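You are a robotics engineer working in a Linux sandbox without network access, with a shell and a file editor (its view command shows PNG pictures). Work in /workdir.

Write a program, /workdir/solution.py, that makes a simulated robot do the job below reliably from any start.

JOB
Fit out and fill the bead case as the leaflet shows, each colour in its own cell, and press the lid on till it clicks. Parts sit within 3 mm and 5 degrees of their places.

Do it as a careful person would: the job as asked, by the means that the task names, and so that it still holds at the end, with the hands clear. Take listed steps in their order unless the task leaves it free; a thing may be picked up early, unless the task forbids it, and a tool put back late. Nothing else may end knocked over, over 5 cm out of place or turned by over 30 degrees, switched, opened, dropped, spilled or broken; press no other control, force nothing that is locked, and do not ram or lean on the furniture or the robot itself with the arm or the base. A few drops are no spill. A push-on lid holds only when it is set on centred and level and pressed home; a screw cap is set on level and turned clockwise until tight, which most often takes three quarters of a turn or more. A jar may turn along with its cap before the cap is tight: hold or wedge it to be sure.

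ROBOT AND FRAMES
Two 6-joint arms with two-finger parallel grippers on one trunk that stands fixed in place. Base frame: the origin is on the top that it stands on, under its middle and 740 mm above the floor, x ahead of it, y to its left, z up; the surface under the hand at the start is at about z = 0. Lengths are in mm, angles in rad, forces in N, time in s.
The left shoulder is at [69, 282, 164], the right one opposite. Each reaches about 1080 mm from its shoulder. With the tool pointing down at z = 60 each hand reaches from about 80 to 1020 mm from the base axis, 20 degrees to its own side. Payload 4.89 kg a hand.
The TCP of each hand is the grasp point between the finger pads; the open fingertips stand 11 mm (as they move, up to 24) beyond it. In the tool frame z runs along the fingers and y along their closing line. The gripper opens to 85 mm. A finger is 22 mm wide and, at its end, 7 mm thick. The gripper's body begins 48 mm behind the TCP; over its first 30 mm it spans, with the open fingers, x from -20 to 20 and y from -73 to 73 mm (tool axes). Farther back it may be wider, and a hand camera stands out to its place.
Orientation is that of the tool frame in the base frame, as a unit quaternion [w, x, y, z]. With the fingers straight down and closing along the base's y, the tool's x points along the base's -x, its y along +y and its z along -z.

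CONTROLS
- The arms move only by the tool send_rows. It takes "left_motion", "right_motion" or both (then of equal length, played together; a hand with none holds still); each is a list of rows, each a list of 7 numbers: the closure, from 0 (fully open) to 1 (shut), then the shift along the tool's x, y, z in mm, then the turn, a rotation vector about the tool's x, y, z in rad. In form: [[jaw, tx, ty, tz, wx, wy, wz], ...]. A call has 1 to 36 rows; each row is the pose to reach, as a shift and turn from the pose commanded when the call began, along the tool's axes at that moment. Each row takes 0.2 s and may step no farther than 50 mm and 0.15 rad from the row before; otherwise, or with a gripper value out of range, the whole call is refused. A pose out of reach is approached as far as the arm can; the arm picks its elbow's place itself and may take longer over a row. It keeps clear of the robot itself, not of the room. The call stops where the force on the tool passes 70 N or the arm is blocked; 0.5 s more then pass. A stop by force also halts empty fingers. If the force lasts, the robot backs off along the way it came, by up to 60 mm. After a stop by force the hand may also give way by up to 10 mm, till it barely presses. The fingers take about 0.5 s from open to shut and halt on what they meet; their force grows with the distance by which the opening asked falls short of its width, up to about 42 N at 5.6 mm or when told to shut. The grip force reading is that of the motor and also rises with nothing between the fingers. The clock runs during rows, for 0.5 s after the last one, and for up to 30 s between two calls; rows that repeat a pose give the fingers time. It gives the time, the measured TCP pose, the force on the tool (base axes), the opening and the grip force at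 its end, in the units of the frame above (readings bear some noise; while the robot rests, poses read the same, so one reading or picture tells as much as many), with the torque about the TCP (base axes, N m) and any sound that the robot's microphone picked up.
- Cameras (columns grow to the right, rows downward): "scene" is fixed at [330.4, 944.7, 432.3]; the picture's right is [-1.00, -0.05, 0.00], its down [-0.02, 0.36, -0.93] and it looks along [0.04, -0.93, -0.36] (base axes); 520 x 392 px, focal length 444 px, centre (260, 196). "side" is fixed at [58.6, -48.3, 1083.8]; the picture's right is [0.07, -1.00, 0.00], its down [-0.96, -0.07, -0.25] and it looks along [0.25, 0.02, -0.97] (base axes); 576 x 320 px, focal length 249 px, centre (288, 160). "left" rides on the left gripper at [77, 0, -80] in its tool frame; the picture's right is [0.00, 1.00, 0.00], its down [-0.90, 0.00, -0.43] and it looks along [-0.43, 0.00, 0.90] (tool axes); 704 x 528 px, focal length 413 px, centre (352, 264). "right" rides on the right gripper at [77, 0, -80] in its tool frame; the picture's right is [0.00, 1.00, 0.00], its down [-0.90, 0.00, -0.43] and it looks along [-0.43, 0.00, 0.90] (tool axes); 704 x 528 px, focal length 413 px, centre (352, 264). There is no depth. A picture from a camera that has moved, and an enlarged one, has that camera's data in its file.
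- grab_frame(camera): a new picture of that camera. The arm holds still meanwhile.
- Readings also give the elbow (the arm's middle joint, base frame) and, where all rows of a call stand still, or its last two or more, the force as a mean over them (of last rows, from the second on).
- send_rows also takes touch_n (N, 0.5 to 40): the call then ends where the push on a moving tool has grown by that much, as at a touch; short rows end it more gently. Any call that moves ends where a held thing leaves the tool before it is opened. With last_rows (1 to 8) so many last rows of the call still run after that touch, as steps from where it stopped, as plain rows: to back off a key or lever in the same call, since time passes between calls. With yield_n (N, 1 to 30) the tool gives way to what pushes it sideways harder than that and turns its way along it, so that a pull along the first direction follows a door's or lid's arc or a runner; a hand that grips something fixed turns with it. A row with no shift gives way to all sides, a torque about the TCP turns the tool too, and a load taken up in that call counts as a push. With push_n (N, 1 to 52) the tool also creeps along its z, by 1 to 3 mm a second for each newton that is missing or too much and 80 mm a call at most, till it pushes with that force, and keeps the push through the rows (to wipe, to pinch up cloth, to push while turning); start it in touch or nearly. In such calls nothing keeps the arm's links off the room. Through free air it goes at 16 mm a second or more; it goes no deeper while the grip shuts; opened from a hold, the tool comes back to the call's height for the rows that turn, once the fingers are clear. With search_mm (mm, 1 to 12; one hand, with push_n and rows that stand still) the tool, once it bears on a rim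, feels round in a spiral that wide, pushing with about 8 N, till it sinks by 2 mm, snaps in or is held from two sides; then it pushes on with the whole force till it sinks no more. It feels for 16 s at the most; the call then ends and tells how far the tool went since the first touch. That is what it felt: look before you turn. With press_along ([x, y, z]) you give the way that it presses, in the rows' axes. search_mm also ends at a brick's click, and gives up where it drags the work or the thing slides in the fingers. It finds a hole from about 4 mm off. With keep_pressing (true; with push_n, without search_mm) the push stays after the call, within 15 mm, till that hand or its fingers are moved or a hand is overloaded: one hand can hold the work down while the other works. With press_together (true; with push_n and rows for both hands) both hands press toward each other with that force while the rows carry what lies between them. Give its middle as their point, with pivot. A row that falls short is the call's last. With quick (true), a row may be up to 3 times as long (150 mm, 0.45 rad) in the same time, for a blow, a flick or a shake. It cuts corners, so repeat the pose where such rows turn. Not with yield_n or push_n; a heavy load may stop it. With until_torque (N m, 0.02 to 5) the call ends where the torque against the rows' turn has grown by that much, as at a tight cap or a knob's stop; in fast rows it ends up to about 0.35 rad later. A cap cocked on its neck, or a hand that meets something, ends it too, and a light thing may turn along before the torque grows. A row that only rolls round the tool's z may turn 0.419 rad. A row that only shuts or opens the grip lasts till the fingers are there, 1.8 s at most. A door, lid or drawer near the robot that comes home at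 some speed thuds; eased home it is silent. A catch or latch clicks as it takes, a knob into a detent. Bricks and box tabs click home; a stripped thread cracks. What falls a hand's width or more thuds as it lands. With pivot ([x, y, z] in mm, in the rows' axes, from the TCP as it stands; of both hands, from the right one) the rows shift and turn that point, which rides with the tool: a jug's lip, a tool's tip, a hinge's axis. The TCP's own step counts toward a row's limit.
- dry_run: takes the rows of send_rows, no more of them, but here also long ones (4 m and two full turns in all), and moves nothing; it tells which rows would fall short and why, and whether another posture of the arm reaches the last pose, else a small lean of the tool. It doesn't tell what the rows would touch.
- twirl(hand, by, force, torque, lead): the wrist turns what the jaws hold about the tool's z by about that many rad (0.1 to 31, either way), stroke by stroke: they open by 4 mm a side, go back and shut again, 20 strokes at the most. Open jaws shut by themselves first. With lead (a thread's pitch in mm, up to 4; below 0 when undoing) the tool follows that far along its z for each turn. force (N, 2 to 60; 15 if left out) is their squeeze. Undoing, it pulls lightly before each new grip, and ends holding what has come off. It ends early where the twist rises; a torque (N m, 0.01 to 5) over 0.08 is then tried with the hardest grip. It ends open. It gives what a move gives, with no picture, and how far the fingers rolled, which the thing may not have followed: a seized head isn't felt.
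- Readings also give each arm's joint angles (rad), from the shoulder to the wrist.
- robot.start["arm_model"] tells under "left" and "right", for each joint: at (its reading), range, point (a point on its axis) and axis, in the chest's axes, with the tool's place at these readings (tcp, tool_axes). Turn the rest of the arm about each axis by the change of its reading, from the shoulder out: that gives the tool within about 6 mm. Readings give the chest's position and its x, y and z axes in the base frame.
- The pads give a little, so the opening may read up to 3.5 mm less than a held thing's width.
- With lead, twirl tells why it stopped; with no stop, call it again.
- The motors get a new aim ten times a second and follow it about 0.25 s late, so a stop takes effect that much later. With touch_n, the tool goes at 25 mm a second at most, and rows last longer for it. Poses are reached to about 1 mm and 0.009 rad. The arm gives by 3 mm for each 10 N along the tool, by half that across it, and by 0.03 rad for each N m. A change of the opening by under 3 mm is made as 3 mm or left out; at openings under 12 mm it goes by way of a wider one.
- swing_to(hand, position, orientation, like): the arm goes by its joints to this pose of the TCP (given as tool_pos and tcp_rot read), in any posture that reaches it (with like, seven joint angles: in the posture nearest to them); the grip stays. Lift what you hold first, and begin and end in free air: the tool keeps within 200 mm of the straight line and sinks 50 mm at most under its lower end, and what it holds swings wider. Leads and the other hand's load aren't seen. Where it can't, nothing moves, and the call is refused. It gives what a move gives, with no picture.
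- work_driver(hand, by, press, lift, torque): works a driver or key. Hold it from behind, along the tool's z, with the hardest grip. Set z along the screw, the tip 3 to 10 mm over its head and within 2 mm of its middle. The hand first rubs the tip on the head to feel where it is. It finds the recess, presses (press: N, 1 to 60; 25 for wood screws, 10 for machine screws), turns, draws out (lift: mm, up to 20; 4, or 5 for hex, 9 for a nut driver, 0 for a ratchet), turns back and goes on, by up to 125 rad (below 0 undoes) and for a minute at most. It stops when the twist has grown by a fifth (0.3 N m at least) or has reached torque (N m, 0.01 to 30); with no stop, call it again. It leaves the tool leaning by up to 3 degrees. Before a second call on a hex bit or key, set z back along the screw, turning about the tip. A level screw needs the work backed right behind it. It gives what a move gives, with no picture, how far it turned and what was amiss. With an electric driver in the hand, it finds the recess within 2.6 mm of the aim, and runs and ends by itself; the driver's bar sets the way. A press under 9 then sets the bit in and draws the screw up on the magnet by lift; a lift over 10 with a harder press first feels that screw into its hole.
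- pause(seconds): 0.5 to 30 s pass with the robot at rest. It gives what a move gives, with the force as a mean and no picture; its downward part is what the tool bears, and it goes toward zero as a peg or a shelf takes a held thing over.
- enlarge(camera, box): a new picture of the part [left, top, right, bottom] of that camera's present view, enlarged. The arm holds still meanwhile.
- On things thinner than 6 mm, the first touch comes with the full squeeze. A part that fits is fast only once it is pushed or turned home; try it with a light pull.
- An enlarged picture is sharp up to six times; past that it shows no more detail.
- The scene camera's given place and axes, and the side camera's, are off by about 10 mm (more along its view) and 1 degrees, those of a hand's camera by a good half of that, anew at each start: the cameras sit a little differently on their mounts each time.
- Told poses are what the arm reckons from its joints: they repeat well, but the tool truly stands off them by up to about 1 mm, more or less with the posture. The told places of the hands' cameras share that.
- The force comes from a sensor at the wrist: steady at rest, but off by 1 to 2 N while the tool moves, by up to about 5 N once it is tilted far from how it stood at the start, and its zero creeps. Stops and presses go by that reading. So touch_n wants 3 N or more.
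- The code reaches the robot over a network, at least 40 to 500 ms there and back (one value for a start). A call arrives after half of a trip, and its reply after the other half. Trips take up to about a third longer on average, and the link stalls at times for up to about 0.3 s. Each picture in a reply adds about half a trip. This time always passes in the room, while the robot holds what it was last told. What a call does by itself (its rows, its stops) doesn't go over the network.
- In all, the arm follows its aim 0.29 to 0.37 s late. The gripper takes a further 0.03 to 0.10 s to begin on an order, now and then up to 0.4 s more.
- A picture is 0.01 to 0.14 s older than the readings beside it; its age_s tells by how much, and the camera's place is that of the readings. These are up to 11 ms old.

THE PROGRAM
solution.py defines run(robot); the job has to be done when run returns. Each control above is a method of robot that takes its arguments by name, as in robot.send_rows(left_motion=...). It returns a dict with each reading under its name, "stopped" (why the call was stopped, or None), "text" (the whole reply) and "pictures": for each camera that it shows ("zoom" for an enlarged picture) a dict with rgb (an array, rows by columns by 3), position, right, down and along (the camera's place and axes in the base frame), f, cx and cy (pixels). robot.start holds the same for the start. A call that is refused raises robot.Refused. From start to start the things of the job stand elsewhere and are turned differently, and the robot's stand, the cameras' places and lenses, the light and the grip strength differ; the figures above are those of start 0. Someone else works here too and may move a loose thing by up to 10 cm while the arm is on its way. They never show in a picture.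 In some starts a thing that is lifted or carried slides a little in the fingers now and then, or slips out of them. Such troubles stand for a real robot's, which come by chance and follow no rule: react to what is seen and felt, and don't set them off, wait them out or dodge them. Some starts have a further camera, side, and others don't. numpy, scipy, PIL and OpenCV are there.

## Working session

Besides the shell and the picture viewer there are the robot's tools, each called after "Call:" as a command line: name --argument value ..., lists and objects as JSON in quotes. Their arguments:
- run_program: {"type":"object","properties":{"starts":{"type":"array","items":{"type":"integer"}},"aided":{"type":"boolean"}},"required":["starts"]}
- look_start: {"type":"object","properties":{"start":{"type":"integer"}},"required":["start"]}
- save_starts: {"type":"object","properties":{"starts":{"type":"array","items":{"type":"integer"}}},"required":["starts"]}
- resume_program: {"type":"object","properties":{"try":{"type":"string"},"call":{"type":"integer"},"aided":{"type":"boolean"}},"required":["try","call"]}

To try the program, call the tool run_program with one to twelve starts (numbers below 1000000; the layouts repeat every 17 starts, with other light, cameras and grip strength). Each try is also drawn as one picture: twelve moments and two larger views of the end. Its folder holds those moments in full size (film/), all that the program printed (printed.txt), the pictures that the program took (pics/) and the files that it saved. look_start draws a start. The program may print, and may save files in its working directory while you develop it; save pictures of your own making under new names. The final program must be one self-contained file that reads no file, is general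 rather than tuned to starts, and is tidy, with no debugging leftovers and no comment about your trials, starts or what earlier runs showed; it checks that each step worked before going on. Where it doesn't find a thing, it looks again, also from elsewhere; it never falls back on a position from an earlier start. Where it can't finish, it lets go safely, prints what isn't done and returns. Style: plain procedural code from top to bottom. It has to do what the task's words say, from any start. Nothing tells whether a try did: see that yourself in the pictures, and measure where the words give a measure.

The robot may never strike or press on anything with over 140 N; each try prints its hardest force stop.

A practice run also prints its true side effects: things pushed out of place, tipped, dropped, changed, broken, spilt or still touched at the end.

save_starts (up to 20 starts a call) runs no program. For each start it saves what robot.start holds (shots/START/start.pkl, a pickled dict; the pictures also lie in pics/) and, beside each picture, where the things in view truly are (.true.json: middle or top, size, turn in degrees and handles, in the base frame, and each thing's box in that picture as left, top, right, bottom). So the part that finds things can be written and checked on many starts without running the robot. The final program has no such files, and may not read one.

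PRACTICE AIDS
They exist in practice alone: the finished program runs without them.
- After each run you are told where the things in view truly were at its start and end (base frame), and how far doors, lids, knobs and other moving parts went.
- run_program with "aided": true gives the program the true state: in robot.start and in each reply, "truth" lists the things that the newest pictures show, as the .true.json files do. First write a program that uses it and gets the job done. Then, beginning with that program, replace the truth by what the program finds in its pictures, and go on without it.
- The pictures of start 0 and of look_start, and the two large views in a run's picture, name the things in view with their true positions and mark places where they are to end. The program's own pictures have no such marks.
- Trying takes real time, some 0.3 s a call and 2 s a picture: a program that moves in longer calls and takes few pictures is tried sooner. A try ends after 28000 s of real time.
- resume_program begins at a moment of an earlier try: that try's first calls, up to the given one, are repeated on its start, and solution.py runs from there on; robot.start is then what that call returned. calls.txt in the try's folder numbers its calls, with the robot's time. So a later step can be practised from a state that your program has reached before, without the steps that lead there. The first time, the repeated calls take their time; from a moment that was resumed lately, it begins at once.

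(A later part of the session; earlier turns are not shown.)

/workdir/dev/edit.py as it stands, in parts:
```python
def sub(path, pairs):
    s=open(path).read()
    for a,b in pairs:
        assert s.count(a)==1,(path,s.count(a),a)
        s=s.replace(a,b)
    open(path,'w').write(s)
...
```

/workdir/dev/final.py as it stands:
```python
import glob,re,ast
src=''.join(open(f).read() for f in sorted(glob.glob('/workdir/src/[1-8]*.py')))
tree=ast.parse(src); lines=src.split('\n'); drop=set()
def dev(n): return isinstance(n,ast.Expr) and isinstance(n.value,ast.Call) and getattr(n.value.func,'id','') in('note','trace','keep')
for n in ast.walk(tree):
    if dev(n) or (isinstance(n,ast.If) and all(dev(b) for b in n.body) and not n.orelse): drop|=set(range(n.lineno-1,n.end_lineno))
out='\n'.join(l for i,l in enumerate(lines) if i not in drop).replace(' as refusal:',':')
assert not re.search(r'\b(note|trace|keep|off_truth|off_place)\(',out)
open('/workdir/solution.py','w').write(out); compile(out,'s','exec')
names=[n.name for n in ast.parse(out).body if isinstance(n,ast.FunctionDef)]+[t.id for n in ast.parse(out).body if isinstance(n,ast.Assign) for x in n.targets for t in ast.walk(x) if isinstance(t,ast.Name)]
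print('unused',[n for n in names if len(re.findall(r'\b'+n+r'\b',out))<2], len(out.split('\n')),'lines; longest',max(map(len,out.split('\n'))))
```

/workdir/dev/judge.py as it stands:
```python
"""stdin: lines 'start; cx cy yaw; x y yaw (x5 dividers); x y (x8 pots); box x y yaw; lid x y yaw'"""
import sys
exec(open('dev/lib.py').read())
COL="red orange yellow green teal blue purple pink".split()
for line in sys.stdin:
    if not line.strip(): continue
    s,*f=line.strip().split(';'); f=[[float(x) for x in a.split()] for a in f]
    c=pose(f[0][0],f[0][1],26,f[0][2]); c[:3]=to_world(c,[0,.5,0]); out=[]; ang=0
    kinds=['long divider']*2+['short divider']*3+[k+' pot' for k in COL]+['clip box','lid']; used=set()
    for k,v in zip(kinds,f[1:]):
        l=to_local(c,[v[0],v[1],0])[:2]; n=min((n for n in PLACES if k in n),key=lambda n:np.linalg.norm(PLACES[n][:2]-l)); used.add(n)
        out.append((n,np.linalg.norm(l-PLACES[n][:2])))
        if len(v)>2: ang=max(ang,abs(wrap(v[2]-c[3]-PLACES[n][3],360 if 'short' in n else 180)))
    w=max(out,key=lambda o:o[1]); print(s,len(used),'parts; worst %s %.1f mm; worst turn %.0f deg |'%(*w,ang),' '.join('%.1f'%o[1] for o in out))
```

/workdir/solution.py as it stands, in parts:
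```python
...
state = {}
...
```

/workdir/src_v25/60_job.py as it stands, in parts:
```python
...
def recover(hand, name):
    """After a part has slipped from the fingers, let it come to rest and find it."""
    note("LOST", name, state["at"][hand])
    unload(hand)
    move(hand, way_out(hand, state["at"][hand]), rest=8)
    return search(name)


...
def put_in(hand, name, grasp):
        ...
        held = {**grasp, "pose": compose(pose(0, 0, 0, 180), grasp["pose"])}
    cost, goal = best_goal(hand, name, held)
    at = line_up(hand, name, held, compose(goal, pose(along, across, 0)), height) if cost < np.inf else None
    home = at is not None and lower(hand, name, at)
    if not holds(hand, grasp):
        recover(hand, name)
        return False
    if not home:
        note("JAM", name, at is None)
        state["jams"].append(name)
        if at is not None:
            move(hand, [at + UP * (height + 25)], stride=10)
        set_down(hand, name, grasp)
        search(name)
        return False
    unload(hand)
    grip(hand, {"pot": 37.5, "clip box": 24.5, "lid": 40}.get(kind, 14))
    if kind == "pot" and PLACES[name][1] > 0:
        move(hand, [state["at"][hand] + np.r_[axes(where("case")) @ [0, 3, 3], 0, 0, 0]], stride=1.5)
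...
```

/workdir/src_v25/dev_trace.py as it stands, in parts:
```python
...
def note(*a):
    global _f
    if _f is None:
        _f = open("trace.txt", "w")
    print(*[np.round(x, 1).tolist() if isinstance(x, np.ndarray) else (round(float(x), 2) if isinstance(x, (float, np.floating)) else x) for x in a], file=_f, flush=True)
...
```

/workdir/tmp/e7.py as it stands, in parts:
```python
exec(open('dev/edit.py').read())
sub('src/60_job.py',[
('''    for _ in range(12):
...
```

View /workdir/runs/033_start107/film.png

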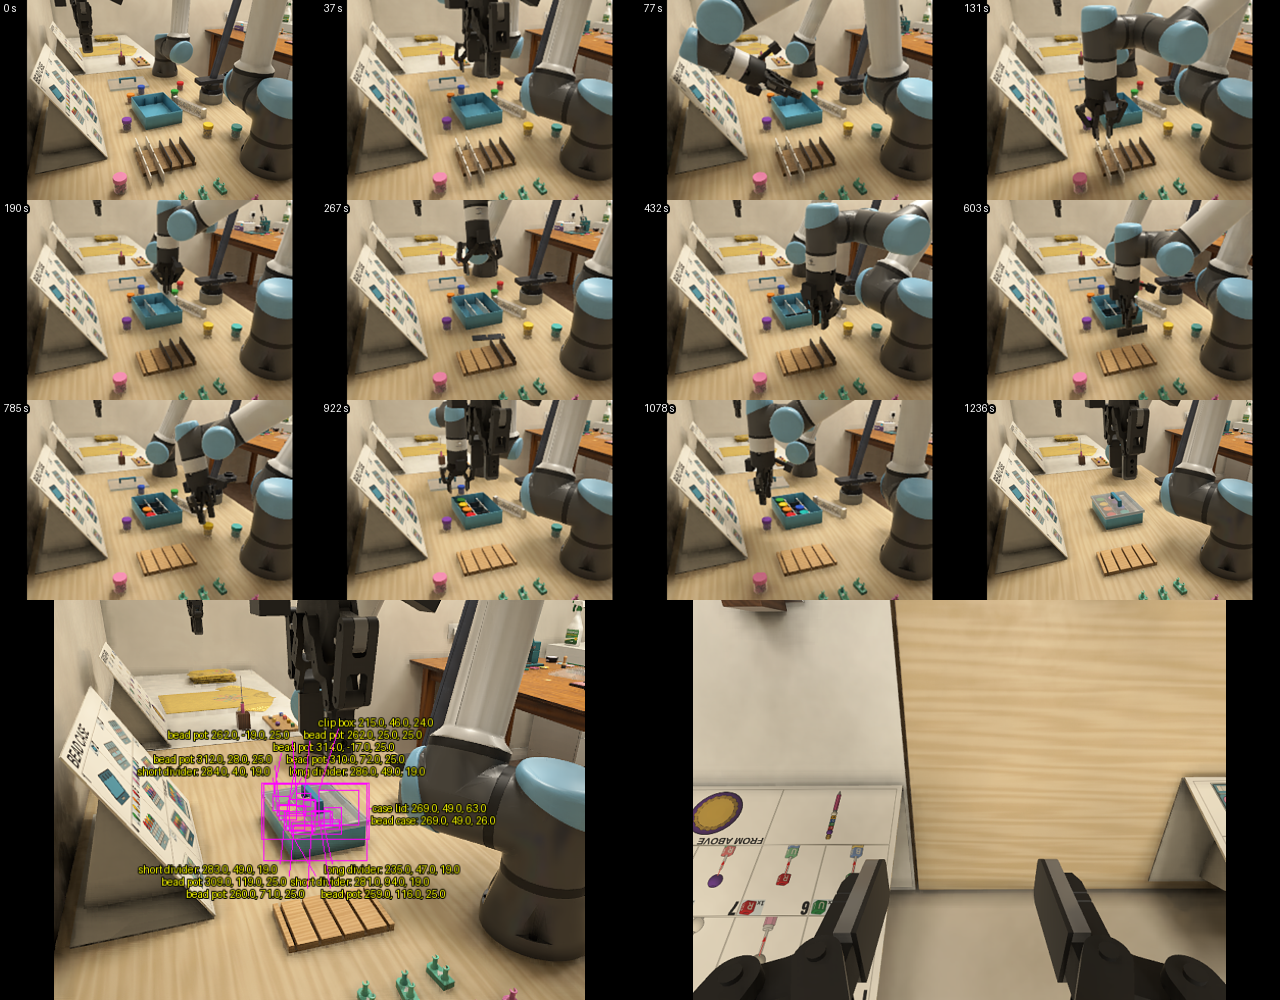

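```bash
cd /workdir; cp solution.py solution_12of12.py; python - <<'E'
exec(open('dev/edit.py').read())
sub('src/60_job.py',[("""    note("LOST", name, state["at"][hand])
""","""    note("LOST", name, state["at"][hand])
    print(f"The {name} has slipped from the fingers; looking for it.")
"""),("""        note("JAM", name, at is None)
""","""        note("JAM", name, at is None)
        print(f"The {name} can't be put in as it is held; taking it anew.")
""")])
E
python dev/final.py; diff solution.py solution_12of12.py
```

```text
unused [] 1907 lines; longest 133
1525d1524
<     print(f"The {name} has slipped from the fingers; looking for it.")
1835d1833
<         print(f"The {name} can't be put in as it is held; taking it anew.")
```

Call:
run_program --starts '[113,114,115,116,117,118]' --aided false

```text
start 113: the program ran to its end; ended at 969 s after 623 calls; force stops 0; side effects: none; picture: runs/034_start113/film.png
truly, at the start (base frame, mm): bead case middle [313.0, -1.0, 26.0], turned -86.0 degrees; long divider middle [456.0, 204.0, 19.0], turned -87.0 degrees; long divider middle [423.0, 202.0, 19.0], turned -87.0 degrees; short divider middle [324.0, 198.0, 19.0], turned -87.0 degrees; short divider middle [357.0, 200.0, 19.0], turned -87.0 degrees; short divider middle [390.0, 201.0, 19.0], turned -87.0 degrees; bead pot middle [182.0, 40.0, 21.0], turned 126.0 degrees; bead pot middle [448.0, -68.0, 21.0], turned 40.0 degrees; bead pot middle [173.0, 150.0, 21.0], turned 114.0 degrees; bead pot middle [232.0, -301.0, 21.0], turned 77.0 degrees; bead pot middle [136.0, -32.0, 21.0], turned -117.0 degrees; bead pot middle [404.0, -178.0, 21.0], turned -100.0 degrees; bead pot middle [470.0, 368.0, 21.0], turned -145.0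 degrees; bead pot middle [299.0, 306.0, 21.0], turned -161.0 degrees; clip box middle [152.0, -158.0, 20.0], turned 162.0 degrees; case lid middle [468.0, -361.0, 19.0], turned 172.0 degrees
truly, at the end (base frame, mm): bead case middle [315.0, -4.0, 26.0], turned -86.0 degrees; long divider middle [333.0, -3.0, 19.0], turned -86.0 degrees; long divider middle [282.0, -6.0, 19.0], turned -86.0 degrees; short divider middle [332.0, -48.0, 19.0], turned 4.0 degrees; short divider middle [329.0, -3.0, 19.0], turned 4.0 degrees; short divider middle [326.0, 42.0, 19.0], turned 4.0 degrees; bead pot middle [353.0, 67.0, 25.0], turned 69.0 degrees; bead pot middle [357.0, 21.0, 25.0], turned -15.0 degrees; bead pot middle [360.0, -23.0, 25.0], turned 60.0 degrees; bead pot middle [363.0, -69.0, 25.0], turned 151.0 degrees; bead pot middle [302.0, 63.0, 25.0], turned -52.0 degrees; bead pot middle [305.0, 17.0, 25.0], turned -35.0 degrees; bead pot middle [309.0, -27.0, 25.0], turned 159.0 degrees; bead pot middle [312.0, -72.0, 25.0], turned 143.0 degrees; clip box middle [261.0, -9.0, 24.0], turned -85.0 degrees; case lid middle [315.0, -4.0, 63.0], turned -86.0 degrees
The case is filled and its lid is on.

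start 114: the program ran to its end; ended at 903 s after 652 calls; force stops 0; side effects: none; picture: runs/034_start114/film.png
truly, at the start (base frame, mm): bead case middle [332.0, 0.0, 26.0], turned -90.0 degrees; long divider middle [440.0, 230.0, 19.0], turned -112.0 degrees; long divider middle [409.0, 242.0, 19.0], turned -112.0 degrees; short divider middle [317.0, 279.0, 19.0], turned -112.0 degrees; short divider middle [348.0, 266.0, 19.0], turned -112.0 degrees; short divider middle [379.0, 254.0, 19.0], turned -112.0 degrees; bead pot middle [315.0, -222.0, 21.0], turned 11.0 degrees; bead pot middle [235.0, -140.0, 21.0], turned 131.0 degrees; bead pot middle [118.0, 203.0, 21.0], turned 93.0 degrees; bead pot middle [121.0, -262.0, 21.0], turned 121.0 degrees; bead pot middle [227.0, 258.0, 21.0], turned -75.0 degrees; bead pot middle [129.0, -199.0, 21.0], turned 86.0 degrees; bead pot middle [477.0, -73.0, 21.0], turned -93.0 degrees; bead pot middle [305.0, 140.0, 21.0], turned 36.0 degrees; clip box middle [158.0, -19.0, 20.0], turned 90.0 degrees; case lid middle [439.0, -216.0, 19.0], turned -91.0 degrees
truly, at the end (base frame, mm): bead case middle [334.0, -2.0, 26.0], turned -90.0 degrees; long divider middle [351.0, -2.0, 19.0], turned -90.0 degrees; long divider middle [300.0, -2.0, 19.0], turned -90.0 degrees; short divider middle [348.0, -47.0, 19.0], turned 0.0 degrees; short divider middle [347.0, -2.0, 19.0], turned 0.0 degrees; short divider middle [347.0, 43.0, 19.0], turned 0.0 degrees; bead pot middle [376.0, 66.0, 25.0], turned 72.0 degrees; bead pot middle [376.0, 20.0, 25.0], turned -169.0 degrees; bead pot middle [378.0, -25.0, 25.0], turned 34.0 degrees; bead pot middle [378.0, -69.0, 25.0], turned -168.0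 degrees; bead pot middle [326.0, 66.0, 25.0], turned -123.0 degrees; bead pot middle [327.0, 21.0, 25.0], turned 163.0 degrees; bead pot middle [325.0, -24.0, 25.0], turned -34.0 degrees; bead pot middle [326.0, -70.0, 25.0], turned -23.0 degrees; clip box middle [280.0, -2.0, 24.0], turned 90.0 degrees; case lid middle [334.0, -2.0, 63.0], turned -90.0 degrees
The case is filled and its lid is on.

start 115: the program ran to its end; ended at 953 s after 703 calls; force stops 0; side effects: none; picture: runs/034_start115/film.png
truly, at the start (base frame, mm): bead case middle [362.0, -39.0, 26.0], turned -92.0 degrees; long divider middle [481.0, 238.0, 19.0], turned -91.0 degrees; long divider middle [448.0, 238.0, 19.0], turned -91.0 degrees; short divider middle [349.0, 239.0, 19.0], turned -91.0 degrees; short divider middle [382.0, 239.0, 19.0], turned -91.0 degrees; short divider middle [415.0, 239.0, 19.0], turned -91.0 degrees; bead pot middle [226.0, -79.0, 21.0], turned 43.0 degrees; bead pot middle [402.0, -181.0, 21.0], turned -59.0 degrees; bead pot middle [352.0, 107.0, 21.0], turned 49.0 degrees; bead pot middle [192.0, -247.0, 21.0], turned -8.0 degrees; bead pot middle [194.0, 254.0, 21.0], turned 115.0 degrees; bead pot middle [75.0, -113.0, 21.0], turned 43.0 degrees; bead pot middle [272.0, -232.0, 21.0], turned 134.0 degrees; bead pot middle [229.0, 314.0, 21.0], turned -7.0 degrees; clip box middle [180.0, 79.0, 20.0], turned 94.0 degrees; case lid middle [433.0, -333.0, 19.0], turned -89.0 degrees
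truly, at the end (base frame, mm): bead case middle [359.0, -41.0, 26.0], turned -91.0 degrees; long divider middle [377.0, -41.0, 19.0], turned -92.0 degrees; long divider middle [326.0, -40.0, 19.0], turned -92.0 degrees; short divider middle [372.0, -86.0, 19.0], turned -2.0 degrees; short divider middle [374.0, -41.0, 19.0], turned -1.0 degrees; short divider middle [375.0, 4.0, 19.0], turned -1.0 degrees; bead pot middle [404.0, 25.0, 25.0], turned 100.0 degrees; bead pot middle [403.0, -20.0, 25.0], turned 1.0 degrees; bead pot middle [401.0, -63.0, 25.0], turned 106.0 degrees; bead pot middle [401.0, -109.0, 25.0], turned 55.0 degrees; bead pot middle [353.0, 28.0, 25.0], turned 53.0 degrees; bead pot middle [352.0, -19.0, 25.0], turned 101.0 degrees; bead pot middle [351.0, -63.0, 25.0], turned -154.0 degrees; bead pot middle [349.0, -109.0, 25.0], turned -68.0 degrees; clip box middle [305.0, -39.0, 24.0], turned 89.0 degrees; case lid middle [360.0, -41.0, 63.0], turned -91.0 degrees
The case is filled and its lid is on.

start 116: the program ran to its end; ended at 770 s after 611 calls; force stops 0; side effects: none; picture: runs/034_start116/film.png
truly, at the start (base frame, mm): bead case middle [293.0, 22.0, 26.0], turned -94.0 degrees; long divider middle [459.0, 221.0, 19.0], turned -86.0 degrees; long divider middle [426.0, 218.0, 19.0], turned -86.0 degrees; short divider middle [328.0, 211.0, 19.0], turned -86.0 degrees; short divider middle [360.0, 213.0, 19.0], turned -86.0 degrees; short divider middle [393.0, 216.0, 19.0], turned -86.0 degrees; bead pot middle [130.0, -291.0, 21.0], turned 168.0 degrees; bead pot middle [421.0, 7.0, 21.0], turned -13.0 degrees; bead pot middle [555.0, 320.0, 21.0], turned -14.0 degrees; bead pot middle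 [234.0, -227.0, 21.0], turned 7.0 degrees; bead pot middle [334.0, 324.0, 21.0], turned -128.0 degrees; bead pot middle [38.0, -131.0, 21.0], turned -56.0 degrees; bead pot middle [99.0, 126.0, 21.0], turned 73.0 degrees; bead pot middle [485.0, -24.0, 21.0], turned -52.0 degrees; clip box middle [125.0, -13.0, 20.0], turned 80.0 degrees; case lid middle [407.0, -330.0, 19.0], turned -114.0 degrees
truly, at the end (base frame, mm): bead case middle [294.0, 22.0, 26.0], turned -94.0 degrees; long divider middle [312.0, 21.0, 19.0], turned -94.0 degrees; long divider middle [261.0, 25.0, 19.0], turned -94.0 degrees; short divider middle [305.0, -24.0, 19.0], turned -4.0 degrees; short divider middle [309.0, 21.0, 19.0], turned -4.0 degrees; short divider middle [312.0, 66.0, 19.0], turned -4.0 degrees; bead pot middle [343.0, 86.0, 25.0], turned -126.0 degrees; bead pot middle [340.0, 42.0, 25.0], turned 44.0 degrees; bead pot middle [335.0, -4.0, 25.0], turned -83.0 degrees; bead pot middle [333.0, -47.0, 25.0], turned 61.0 degrees; bead pot middle [293.0, 91.0, 25.0], turned 169.0 degrees; bead pot middle [288.0, 45.0, 25.0], turned 1.0 degrees; bead pot middle [285.0, 1.0, 25.0], turned 7.0 degrees; bead pot middle [282.0, -45.0, 25.0], turned 4.0 degrees; clip box middle [240.0, 27.0, 24.0], turned 86.0 degrees; case lid middle [295.0, 22.0, 63.0], turned -94.0 degrees
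The case is filled and its lid is on.

start 117: the program ran to its end; ended at 931 s after 686 calls; force stops 0; side effects: none; picture: runs/034_start117/film.png
truly, at the start (base frame, mm): bead case middle [337.0, -12.0, 26.0], turned -91.0 degrees; long divider middle [442.0, 212.0, 19.0], turned -80.0 degrees; long divider middle [409.0, 207.0, 19.0], turned -80.0 degrees; short divider middle [312.0, 189.0, 19.0], turned -80.0 degrees; short divider middle [344.0, 195.0, 19.0], turned -80.0 degrees; short divider middle [377.0, 201.0, 19.0], turned -80.0 degrees; bead pot middle [459.0, -102.0, 21.0], turned 94.0 degrees; bead pot middle [463.0, -24.0, 21.0], turned -44.0 degrees; bead pot middle [471.0, 46.0, 21.0], turned -78.0 degrees; bead pot middle [160.0, -261.0, 21.0], turned -87.0 degrees; bead pot middle [232.0, 277.0, 21.0], turned 64.0 degrees; bead pot middle [220.0, -77.0, 21.0], turned 105.0 degrees; bead pot middle [496.0, 284.0, 21.0], turned -13.0 degrees; bead pot middle [325.0, 348.0, 21.0], turned -125.0 degrees; clip box middle [192.0, 63.0, 20.0], turned -79.0 degrees; case lid middle [350.0, -291.0, 19.0], turned -103.0 degrees
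truly, at the end (base frame, mm): bead case middle [337.0, -16.0, 26.0], turned -92.0 degrees; long divider middle [355.0, -17.0, 19.0], turned -92.0 degrees; long divider middle [304.0, -15.0, 19.0], turned -92.0 degrees; short divider middle [349.0, -61.0, 19.0], turned -2.0 degrees; short divider middle [351.0, -17.0, 19.0], turned -2.0 degrees; short divider middle [352.0, 28.0, 19.0], turned -2.0 degrees; bead pot middle [382.0, 50.0, 25.0], turned 144.0 degrees; bead pot middle [381.0, 4.0, 25.0], turned 11.0 degrees; bead pot middle [379.0, -42.0, 25.0], turned -7.0 degrees; bead pot middle [378.0, -85.0, 25.0], turned -13.0 degrees; bead pot middle [332.0, 52.0, 25.0], turned 0.0 degrees; bead pot middle [331.0, 7.0, 25.0], turned 167.0 degrees; bead pot middle [328.0, -38.0, 25.0], turned -76.0 degrees; bead pot middle [327.0, -84.0, 25.0], turned 172.0 degrees; clip box middle [283.0, -14.0, 24.0], turned -92.0 degrees; case lid middle [338.0, -16.0, 63.0], turned -92.0 degrees
The case is filled and its lid is on.

start 118: the program ran to its end; ended at 1116 s after 711 calls; force stops 0; side effects: none; picture: runs/034_start118/film.png
truly, at the start (base frame, mm): bead case middle [269.0, -17.0, 26.0], turned -88.0 degrees; long divider middle [430.0, 257.0, 19.0], turned -86.0 degrees; long divider middle [397.0, 255.0, 19.0], turned -86.0 degrees; short divider middle [298.0, 247.0, 19.0], turned -86.0 degrees; short divider middle [331.0, 250.0, 19.0], turned -86.0 degrees; short divider middle [364.0, 252.0, 19.0], turned -86.0 degrees; bead pot middle [66.0, 101.0, 21.0], turned -75.0 degrees; bead pot middle [269.0, -229.0, 21.0], turned -88.0 degrees; bead pot middle [310.0, 347.0, 21.0], turned 49.0 degrees; bead pot middle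 [91.0, -274.0, 21.0], turned 6.0 degrees; bead pot middle [234.0, 345.0, 21.0], turned -76.0 degrees; bead pot middle [421.0, -71.0, 21.0], turned 4.0 degrees; bead pot middle [507.0, 290.0, 21.0], turned 69.0 degrees; bead pot middle [131.0, -146.0, 21.0], turned 168.0 degrees; clip box middle [159.0, 203.0, 20.0], turned 120.0 degrees; case lid middle [428.0, -338.0, 19.0], turned -93.0 degrees
truly, at the end (base frame, mm): bead case middle [269.0, -19.0, 26.0], turned -88.0 degrees; long divider middle [287.0, -18.0, 19.0], turned -88.0 degrees; long divider middle [235.0, -20.0, 19.0], turned -88.0 degrees; short divider middle [284.0, -63.0, 19.0], turned 2.0 degrees; short divider middle [283.0, -19.0, 19.0], turned 2.0 degrees; short divider middle [281.0, 27.0, 19.0], turned 2.0 degrees; bead pot middle [309.0, 51.0, 25.0], turned -165.0 degrees; bead pot middle [312.0, 4.0, 25.0], turned -30.0 degrees; bead pot middle [313.0, -40.0, 25.0], turned -9.0 degrees; bead pot middle [316.0, -86.0, 25.0], turned 70.0 degrees; bead pot middle [259.0, 50.0, 25.0], turned -132.0 degrees; bead pot middle [261.0, 2.0, 25.0], turned 67.0 degrees; bead pot middle [262.0, -42.0, 25.0], turned 26.0 degrees; bead pot middle [263.0, -86.0, 25.0], turned -129.0 degrees; clip box middle [215.0, -20.0, 24.0], turned 92.0 degrees; case lid middle [269.0, -19.0, 63.0], turned -88.0 degrees
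The case is filled and its lid is on.
```

```bash
cd /workdir; python dev/judge.py <<'E' | cut -d'|' -f1
113;315 -4 -86;333 -3 -86;282 -6 -86;332 -48 4;329 -3 4;326 42 4;353 67;357 21;360 -23;363 -69;302 63;305 17;309 -27;312 -72;261 -9 -85;315 -4 -86
114;334 -2 -90;351 -2 -90;300 -2 -90;348 -47 0;347 -2 0;347 43 0;376 66;376 20;378 -25;378 -69;326 66;327 21;325 -24;326 -70;280 -2 90;334 -2 -90
115;359 -41 -91;377 -41 -92;326 -40 -92;372 -86 -2;374 -41 -1;375 4 -1;404 25;403 -20;401 -63;401 -109;353 28;352 -19;351 -63;349 -109;305 -39 89;360 -41 -91
116;294 22 -94;312 21 -94;261 25 -94;305 -24 -4;309 21 -4;312 66 -4;343 86;340 42;335 -4;333 -47;293 91;288 45;285 1;282 -45;240 27 86;295 22 -94
117;337 -16 -92;355 -17 -92;304 -15 -92;349 -61 -2;351 -17 -2;352 28 -2;382 50;381 4;379 -42;378 -85;332 52;331 7;328 -38;327 -84;283 -14 -92;338 -16 -92
118;269 -19 -88;287 -18 -88;235 -20 -88;284 -63 2;283 -19 2;281 27 2;309 51;312 4;313 -40;316 -86;259 50;261 2;262 -42;263 -86;215 -20 92;269 -19 -88
E
cat runs/034_*/printed.txt
```

```text
113 15 parts; worst clip box 1.2 mm; worst turn 1 deg 
114 15 parts; worst orange pot 1.4 mm; worst turn 0 deg 
115 15 parts; worst short divider 1 1.6 mm; worst turn 1 deg 
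116 15 parts; worst teal pot 2.4 mm; worst turn 0 deg 
117 15 parts; worst yellow pot 2.1 mm; worst turn 0 deg 
118 15 parts; worst teal pot 1.7 mm; worst turn 0 deg 
The case is filled and its lid is on.
The case is filled and its lid is on.
The case is filled and its lid is on.
The case is filled and its lid is on.
The case is filled and its lid is on.
The case is filled and its lid is on.
```

Call:
run_program --starts '[2119,3460,5077,7312,9841,12006]' --aided false

```text
start 2119: the program ran to its end; ended at 814 s after 576 calls; force stops 0; side effects: none; picture: runs/035_start2119/film.png
truly, at the start (base frame, mm): bead case middle [313.0, -1.0, 26.0], turned -86.0 degrees; long divider middle [456.0, 204.0, 19.0], turned -87.0 degrees; long divider middle [423.0, 202.0, 19.0], turned -87.0 degrees; short divider middle [324.0, 198.0, 19.0], turned -87.0 degrees; short divider middle [357.0, 200.0, 19.0], turned -87.0 degrees; short divider middle [390.0, 201.0, 19.0], turned -87.0 degrees; bead pot middle [182.0, 40.0, 21.0], turned 126.0 degrees; bead pot middle [448.0, -68.0, 21.0], turned 40.0 degrees; bead pot middle [173.0, 150.0, 21.0], turned 114.0 degrees; bead pot middle [232.0, -301.0, 21.0], turned 77.0 degrees; bead pot middle [136.0, -32.0, 21.0], turned -117.0 degrees; bead pot middle [404.0, -178.0, 21.0], turned -100.0 degrees; bead pot middle [470.0, 368.0, 21.0], turned -145.0 degrees; bead pot middle [299.0, 306.0, 21.0], turned -161.0 degrees; clip box middle [152.0, -158.0, 20.0], turned 162.0 degrees; case lid middle [468.0, -361.0, 19.0], turned 172.0 degrees
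truly, at the end (base frame, mm): bead case middle [314.0, -4.0, 26.0], turned -87.0 degrees; long divider middle [332.0, -3.0, 19.0], turned -87.0 degrees; long divider middle [281.0, -6.0, 19.0], turned -87.0 degrees; short divider middle [331.0, -48.0, 19.0], turned 3.0 degrees; short divider middle [329.0, -3.0, 19.0], turned 3.0 degrees; short divider middle [326.0, 42.0, 19.0], turned 4.0 degrees; bead pot middle [353.0, 67.0, 25.0], turned 71.0 degrees; bead pot middle [357.0, 22.0, 25.0], turned -14.0 degrees; bead pot middle [360.0, -24.0, 25.0], turned 60.0 degrees; bead pot middle [363.0, -69.0, 25.0], turned 143.0 degrees; bead pot middle [303.0, 63.0, 25.0], turned -54.0 degrees; bead pot middle [305.0, 17.0, 25.0], turned -35.0 degrees; bead pot middle [309.0, -26.0, 25.0], turned 158.0 degrees; bead pot middle [312.0, -73.0, 25.0], turned 143.0 degrees; clip box middle [261.0, -8.0, 24.0], turned -86.0 degrees; case lid middle [315.0, -4.0, 63.0], turned -87.0 degrees
The case is filled and its lid is on.

start 3460: the program ran to its end; ended at 789 s after 609 calls; force stops 0; side effects: none; picture: runs/035_start3460/film.png
truly, at the start (base frame, mm): bead case middle [343.0, -38.0, 26.0], turned -86.0 degrees; long divider middle [481.0, 142.0, 19.0], turned -91.0 degrees; long divider middle [448.0, 143.0, 19.0], turned -91.0 degrees; short divider middle [349.0, 144.0, 19.0], turned -91.0 degrees; short divider middle [382.0, 144.0, 19.0], turned -91.0 degrees; short divider middle [415.0, 143.0, 19.0], turned -91.0 degrees; bead pot middle [160.0, -265.0, 21.0], turned -158.0 degrees; bead pot middle [435.0, -186.0, 21.0], turned -132.0 degrees; bead pot middle [468.0, -81.0, 21.0], turned -161.0 degrees; bead pot middle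 [315.0, -192.0, 21.0], turned -170.0 degrees; bead pot middle [185.0, 222.0, 21.0], turned 66.0 degrees; bead pot middle [137.0, 15.0, 21.0], turned 8.0 degrees; bead pot middle [310.0, 243.0, 21.0], turned -48.0 degrees; bead pot middle [114.0, 278.0, 21.0], turned -91.0 degrees; clip box middle [235.0, -73.0, 20.0], turned 92.0 degrees; case lid middle [361.0, -344.0, 19.0], turned 79.0 degrees
truly, at the end (base frame, mm): bead case middle [346.0, -40.0, 26.0], turned -86.0 degrees; long divider middle [364.0, -38.0, 19.0], turned -86.0 degrees; long divider middle [313.0, -42.0, 19.0], turned -86.0 degrees; short divider middle [363.0, -83.0, 19.0], turned 4.0 degrees; short divider middle [360.0, -39.0, 19.0], turned 4.0 degrees; short divider middle [357.0, 6.0, 19.0], turned 4.0 degrees; bead pot middle [384.0, 31.0, 25.0], turned -77.0 degrees; bead pot middle [387.0, -15.0, 25.0], turned -71.0 degrees; bead pot middle [391.0, -59.0, 25.0], turned -97.0 degrees; bead pot middle [394.0, -104.0, 25.0], turned -108.0 degrees; bead pot middle [332.0, 28.0, 25.0], turned 25.0 degrees; bead pot middle [336.0, -19.0, 25.0], turned -49.0 degrees; bead pot middle [340.0, -63.0, 25.0], turned -103.0 degrees; bead pot middle [343.0, -108.0, 25.0], turned -163.0 degrees; clip box middle [292.0, -43.0, 24.0], turned 94.0 degrees; case lid middle [346.0, -40.0, 63.0], turned 94.0 degrees
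The case is filled and its lid is on.

start 5077: the program ran to its end; ended at 817 s after 616 calls; force stops 0; side effects: none; picture: runs/035_start5077/film.png
truly, at the start (base frame, mm): bead case middle [313.0, -1.0, 26.0], turned -86.0 degrees; long divider middle [456.0, 204.0, 19.0], turned -87.0 degrees; long divider middle [423.0, 202.0, 19.0], turned -87.0 degrees; short divider middle [324.0, 198.0, 19.0], turned -87.0 degrees; short divider middle [357.0, 200.0, 19.0], turned -87.0 degrees; short divider middle [390.0, 201.0, 19.0], turned -87.0 degrees; bead pot middle [182.0, 40.0, 21.0], turned 126.0 degrees; bead pot middle [448.0, -68.0, 21.0], turned 40.0 degrees; bead pot middle [173.0, 150.0, 21.0], turned 114.0 degrees; bead pot middle [232.0, -301.0, 21.0], turned 77.0 degrees; bead pot middle [136.0, -32.0, 21.0], turned -117.0 degrees; bead pot middle [404.0, -178.0, 21.0], turned -100.0 degrees; bead pot middle [470.0, 368.0, 21.0], turned -145.0 degrees; bead pot middle [299.0, 306.0, 21.0], turned -161.0 degrees; clip box middle [152.0, -158.0, 20.0], turned 162.0 degrees; case lid middle [468.0, -361.0, 19.0], turned 172.0 degrees
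truly, at the end (base frame, mm): bead case middle [313.0, -1.0, 26.0], turned -86.0 degrees; long divider middle [330.0, 0.0, 19.0], turned -86.0 degrees; long divider middle [279.0, -3.0, 19.0], turned -86.0 degrees; short divider middle [329.0, -45.0, 19.0], turned 3.0 degrees; short divider middle [327.0, 0.0, 19.0], turned 4.0 degrees; short divider middle [324.0, 45.0, 19.0], turned 4.0 degrees; bead pot middle [352.0, 70.0, 25.0], turned 73.0 degrees; bead pot middle [354.0, 24.0, 25.0], turned -16.0 degrees; bead pot middle [357.0, -21.0, 25.0], turned 60.0 degrees; bead pot middle [361.0, -65.0, 25.0], turned 142.0 degrees; bead pot middle [301.0, 66.0, 25.0], turned -52.0 degrees; bead pot middle [304.0, 21.0, 25.0], turned -35.0 degrees; bead pot middle [306.0, -24.0, 25.0], turned 159.0 degrees; bead pot middle [309.0, -68.0, 25.0], turned 142.0 degrees; clip box middle [259.0, -2.0, 24.0], turned -86.0 degrees; case lid middle [313.0, -1.0, 63.0], turned -86.0 degrees
The case is filled and its lid is on.

start 7312: the program ran to its end; ended at 1158 s after 706 calls; force stops 0; side effects: none; picture: runs/035_start7312/film.png
truly, at the start (base frame, mm): bead case middle [302.0, 44.0, 26.0], turned -86.0 degrees; long divider middle [405.0, 282.0, 19.0], turned -93.0 degrees; long divider middle [372.0, 284.0, 19.0], turned -93.0 degrees; short divider middle [273.0, 288.0, 19.0], turned -93.0 degrees; short divider middle [306.0, 287.0, 19.0], turned -93.0 degrees; short divider middle [339.0, 285.0, 19.0], turned -93.0 degrees; bead pot middle [66.0, -209.0, 21.0], turned 81.0 degrees; bead pot middle [418.0, -19.0, 21.0], turned 86.0 degrees; bead pot middle [150.0, 315.0, 21.0], turned -163.0 degrees; bead pot middle [82.0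, -270.0, 21.0], turned -3.0 degrees; bead pot middle [182.0, 102.0, 21.0], turned 113.0 degrees; bead pot middle [52.0, 164.0, 21.0], turned 68.0 degrees; bead pot middle [100.0, -36.0, 21.0], turned 113.0 degrees; bead pot middle [118.0, 100.0, 21.0], turned 153.0 degrees; clip box middle [174.0, 195.0, 20.0], turned -176.0 degrees; case lid middle [337.0, -186.0, 19.0], turned -98.0 degrees
truly, at the end (base frame, mm): bead case middle [304.0, 44.0, 26.0], turned -87.0 degrees; long divider middle [321.0, 44.0, 19.0], turned -87.0 degrees; long divider middle [270.0, 41.0, 19.0], turned -87.0 degrees; short divider middle [320.0, -1.0, 19.0], turned 4.0 degrees; short divider middle [317.0, 44.0, 19.0], turned 4.0 degrees; short divider middle [314.0, 89.0, 19.0], turned 4.0 degrees; bead pot middle [342.0, 113.0, 25.0], turned 148.0 degrees; bead pot middle [344.0, 69.0, 25.0], turned 31.0 degrees; bead pot middle [348.0, 25.0, 25.0], turned 107.0 degrees; bead pot middle [350.0, -21.0, 25.0], turned 60.0 degrees; bead pot middle [292.0, 112.0, 25.0], turned 46.0 degrees; bead pot middle [294.0, 65.0, 25.0], turned 11.0 degrees; bead pot middle [298.0, 20.0, 25.0], turned 85.0 degrees; bead pot middle [299.0, -24.0, 25.0], turned 96.0 degrees; clip box middle [250.0, 40.0, 24.0], turned 93.0 degrees; case lid middle [304.0, 44.0, 63.0], turned -87.0 degrees
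The short divider 1 has slipped from the fingers; looking for it.
The case is filled and its lid is on.

start 9841: the program ran to its end; ended at 1086 s after 671 calls; force stops 0; side effects: none; picture: runs/035_start9841/film.png
truly, at the start (base frame, mm): bead case middle [337.0, -12.0, 26.0], turned -91.0 degrees; long divider middle [442.0, 212.0, 19.0], turned -80.0 degrees; long divider middle [409.0, 207.0, 19.0], turned -80.0 degrees; short divider middle [312.0, 189.0, 19.0], turned -80.0 degrees; short divider middle [344.0, 195.0, 19.0], turned -80.0 degrees; short divider middle [377.0, 201.0, 19.0], turned -80.0 degrees; bead pot middle [459.0, -102.0, 21.0], turned 94.0 degrees; bead pot middle [463.0, -24.0, 21.0], turned -44.0 degrees; bead pot middle [471.0, 46.0, 21.0], turned -78.0 degrees; bead pot middle [160.0, -261.0, 21.0], turned -87.0 degrees; bead pot middle [232.0, 277.0, 21.0], turned 64.0 degrees; bead pot middle [220.0, -77.0, 21.0], turned 105.0 degrees; bead pot middle [496.0, 284.0, 21.0], turned -13.0 degrees; bead pot middle [325.0, 348.0, 21.0], turned -125.0 degrees; clip box middle [192.0, 63.0, 20.0], turned -79.0 degrees; case lid middle [350.0, -291.0, 19.0], turned -103.0 degrees
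truly, at the end (base frame, mm): bead case middle [337.0, -14.0, 26.0], turned -91.0 degrees; long divider middle [354.0, -14.0, 19.0], turned -91.0 degrees; long divider middle [303.0, -13.0, 19.0], turned -91.0 degrees; short divider middle [350.0, -59.0, 19.0], turned -1.0 degrees; short divider middle [351.0, -14.0, 19.0], turned -1.0 degrees; short divider middle [351.0, 31.0, 19.0], turned -1.0 degrees; bead pot middle [380.0, 53.0, 25.0], turned 153.0 degrees; bead pot middle [379.0, 8.0, 25.0], turned 11.0 degrees; bead pot middle [379.0, -37.0, 25.0], turned -5.0 degrees; bead pot middle [379.0, -82.0, 25.0], turned -32.0 degrees; bead pot middle [331.0, 55.0, 25.0], turned 1.0 degrees; bead pot middle [329.0, 9.0, 25.0], turned 172.0 degrees; bead pot middle [328.0, -37.0, 25.0], turned -74.0 degrees; bead pot middle [328.0, -82.0, 25.0], turned 169.0 degrees; clip box middle [283.0, -13.0, 24.0], turned -90.0 degrees; case lid middle [338.0, -14.0, 63.0], turned -91.0 degrees
The case is filled and its lid is on.

start 12006: the program ran to its end; ended at 887 s after 625 calls; force stops 0; side effects: none; picture: runs/035_start12006/film.png
truly, at the start (base frame, mm): bead case middle [333.0, 83.0, 26.0], turned -90.0 degrees; long divider middle [464.0, 296.0, 19.0], turned -93.0 degrees; long divider middle [431.0, 297.0, 19.0], turned -93.0 degrees; short divider middle [332.0, 302.0, 19.0], turned -93.0 degrees; short divider middle [365.0, 301.0, 19.0], turned -93.0 degrees; short divider middle [398.0, 299.0, 19.0], turned -93.0 degrees; bead pot middle [137.0, -170.0, 21.0], turned 153.0 degrees; bead pot middle [175.0, -6.0, 21.0], turned 62.0 degrees; bead pot middle [213.0, 344.0, 21.0], turned 119.0 degrees; bead pot middle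 [104.0, -83.0, 21.0], turned -30.0 degrees; bead pot middle [200.0, 193.0, 21.0], turned 140.0 degrees; bead pot middle [227.0, -146.0, 21.0], turned -106.0 degrees; bead pot middle [454.0, 128.0, 21.0], turned 114.0 degrees; bead pot middle [490.0, 443.0, 21.0], turned 132.0 degrees; clip box middle [109.0, 119.0, 20.0], turned 90.0 degrees; case lid middle [408.0, -130.0, 19.0], turned -91.0 degrees
truly, at the end (base frame, mm): bead case middle [334.0, 81.0, 26.0], turned -90.0 degrees; long divider middle [351.0, 81.0, 19.0], turned -90.0 degrees; long divider middle [300.0, 81.0, 19.0], turned -90.0 degrees; short divider middle [347.0, 36.0, 19.0], turned 0.0 degrees; short divider middle [347.0, 81.0, 19.0], turned 0.0 degrees; short divider middle [347.0, 126.0, 19.0], turned 0.0 degrees; bead pot middle [376.0, 149.0, 25.0], turned -146.0 degrees; bead pot middle [376.0, 104.0, 25.0], turned 3.0 degrees; bead pot middle [376.0, 58.0, 25.0], turned 44.0 degrees; bead pot middle [376.0, 13.0, 25.0], turned 33.0 degrees; bead pot middle [326.0, 149.0, 25.0], turned 69.0 degrees; bead pot middle [326.0, 103.0, 25.0], turned -45.0 degrees; bead pot middle [325.0, 59.0, 25.0], turned 55.0 degrees; bead pot middle [325.0, 14.0, 25.0], turned 42.0 degrees; clip box middle [280.0, 81.0, 24.0], turned 90.0 degrees; case lid middle [334.0, 81.0, 63.0], turned -90.0 degrees
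The case is filled and its lid is on.
```

```bash
cd /workdir; python dev/judge.py <<'E' | cut -d'|' -f1
2119;314 -4 -87;332 -3 -87;281 -6 -87;331 -48 3;329 -3 3;326 42 4;353 67;357 22;360 -24;363 -69;303 63;305 17;309 -26;312 -73;261 -8 -86;315 -4 -87
3460;346 -40 -86;364 -38 -86;313 -42 -86;363 -83 4;360 -39 4;357 6 4;384 31;387 -15;391 -59;394 -104;332 28;336 -19;340 -63;343 -108;292 -43 94;346 -40 94
5077;313 -1 -86;330 0 -86;279 -3 -86;329 -45 3;327 0 4;324 45 4;352 70;354 24;357 -21;361 -65;301 66;304 21;306 -24;309 -68;259 -2 -86;313 -1 -86
7312;304 44 -87;321 44 -87;270 41 -87;320 -1 4;317 44 4;314 89 4;342 113;344 69;348 25;350 -21;292 112;294 65;298 20;299 -24;250 40 93;304 44 -87
9841;337 -14 -91;354 -14 -91;303 -13 -91;350 -59 -1;351 -14 -1;351 31 -1;380 53;379 8;379 -37;379 -82;331 55;329 9;328 -37;328 -82;283 -13 -90;338 -14 -91
12006;334 81 -90;351 81 -90;300 81 -90;347 36 0;347 81 0;347 126 0;376 149;376 104;376 58;376 13;326 149;326 103;325 59;325 14;280 81 90;334 81 -90
E
```

```text
2119 15 parts; worst pink pot 2.6 mm; worst turn 1 deg 
3460 15 parts; worst teal pot 1.7 mm; worst turn 0 deg 
5077 15 parts; worst clip box 2.8 mm; worst turn 1 deg 
7312 15 parts; worst orange pot 2.1 mm; worst turn 1 deg 
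9841 15 parts; worst orange pot 1.7 mm; worst turn 1 deg 
12006 15 parts; worst yellow pot 1.4 mm; worst turn 0 deg 
```

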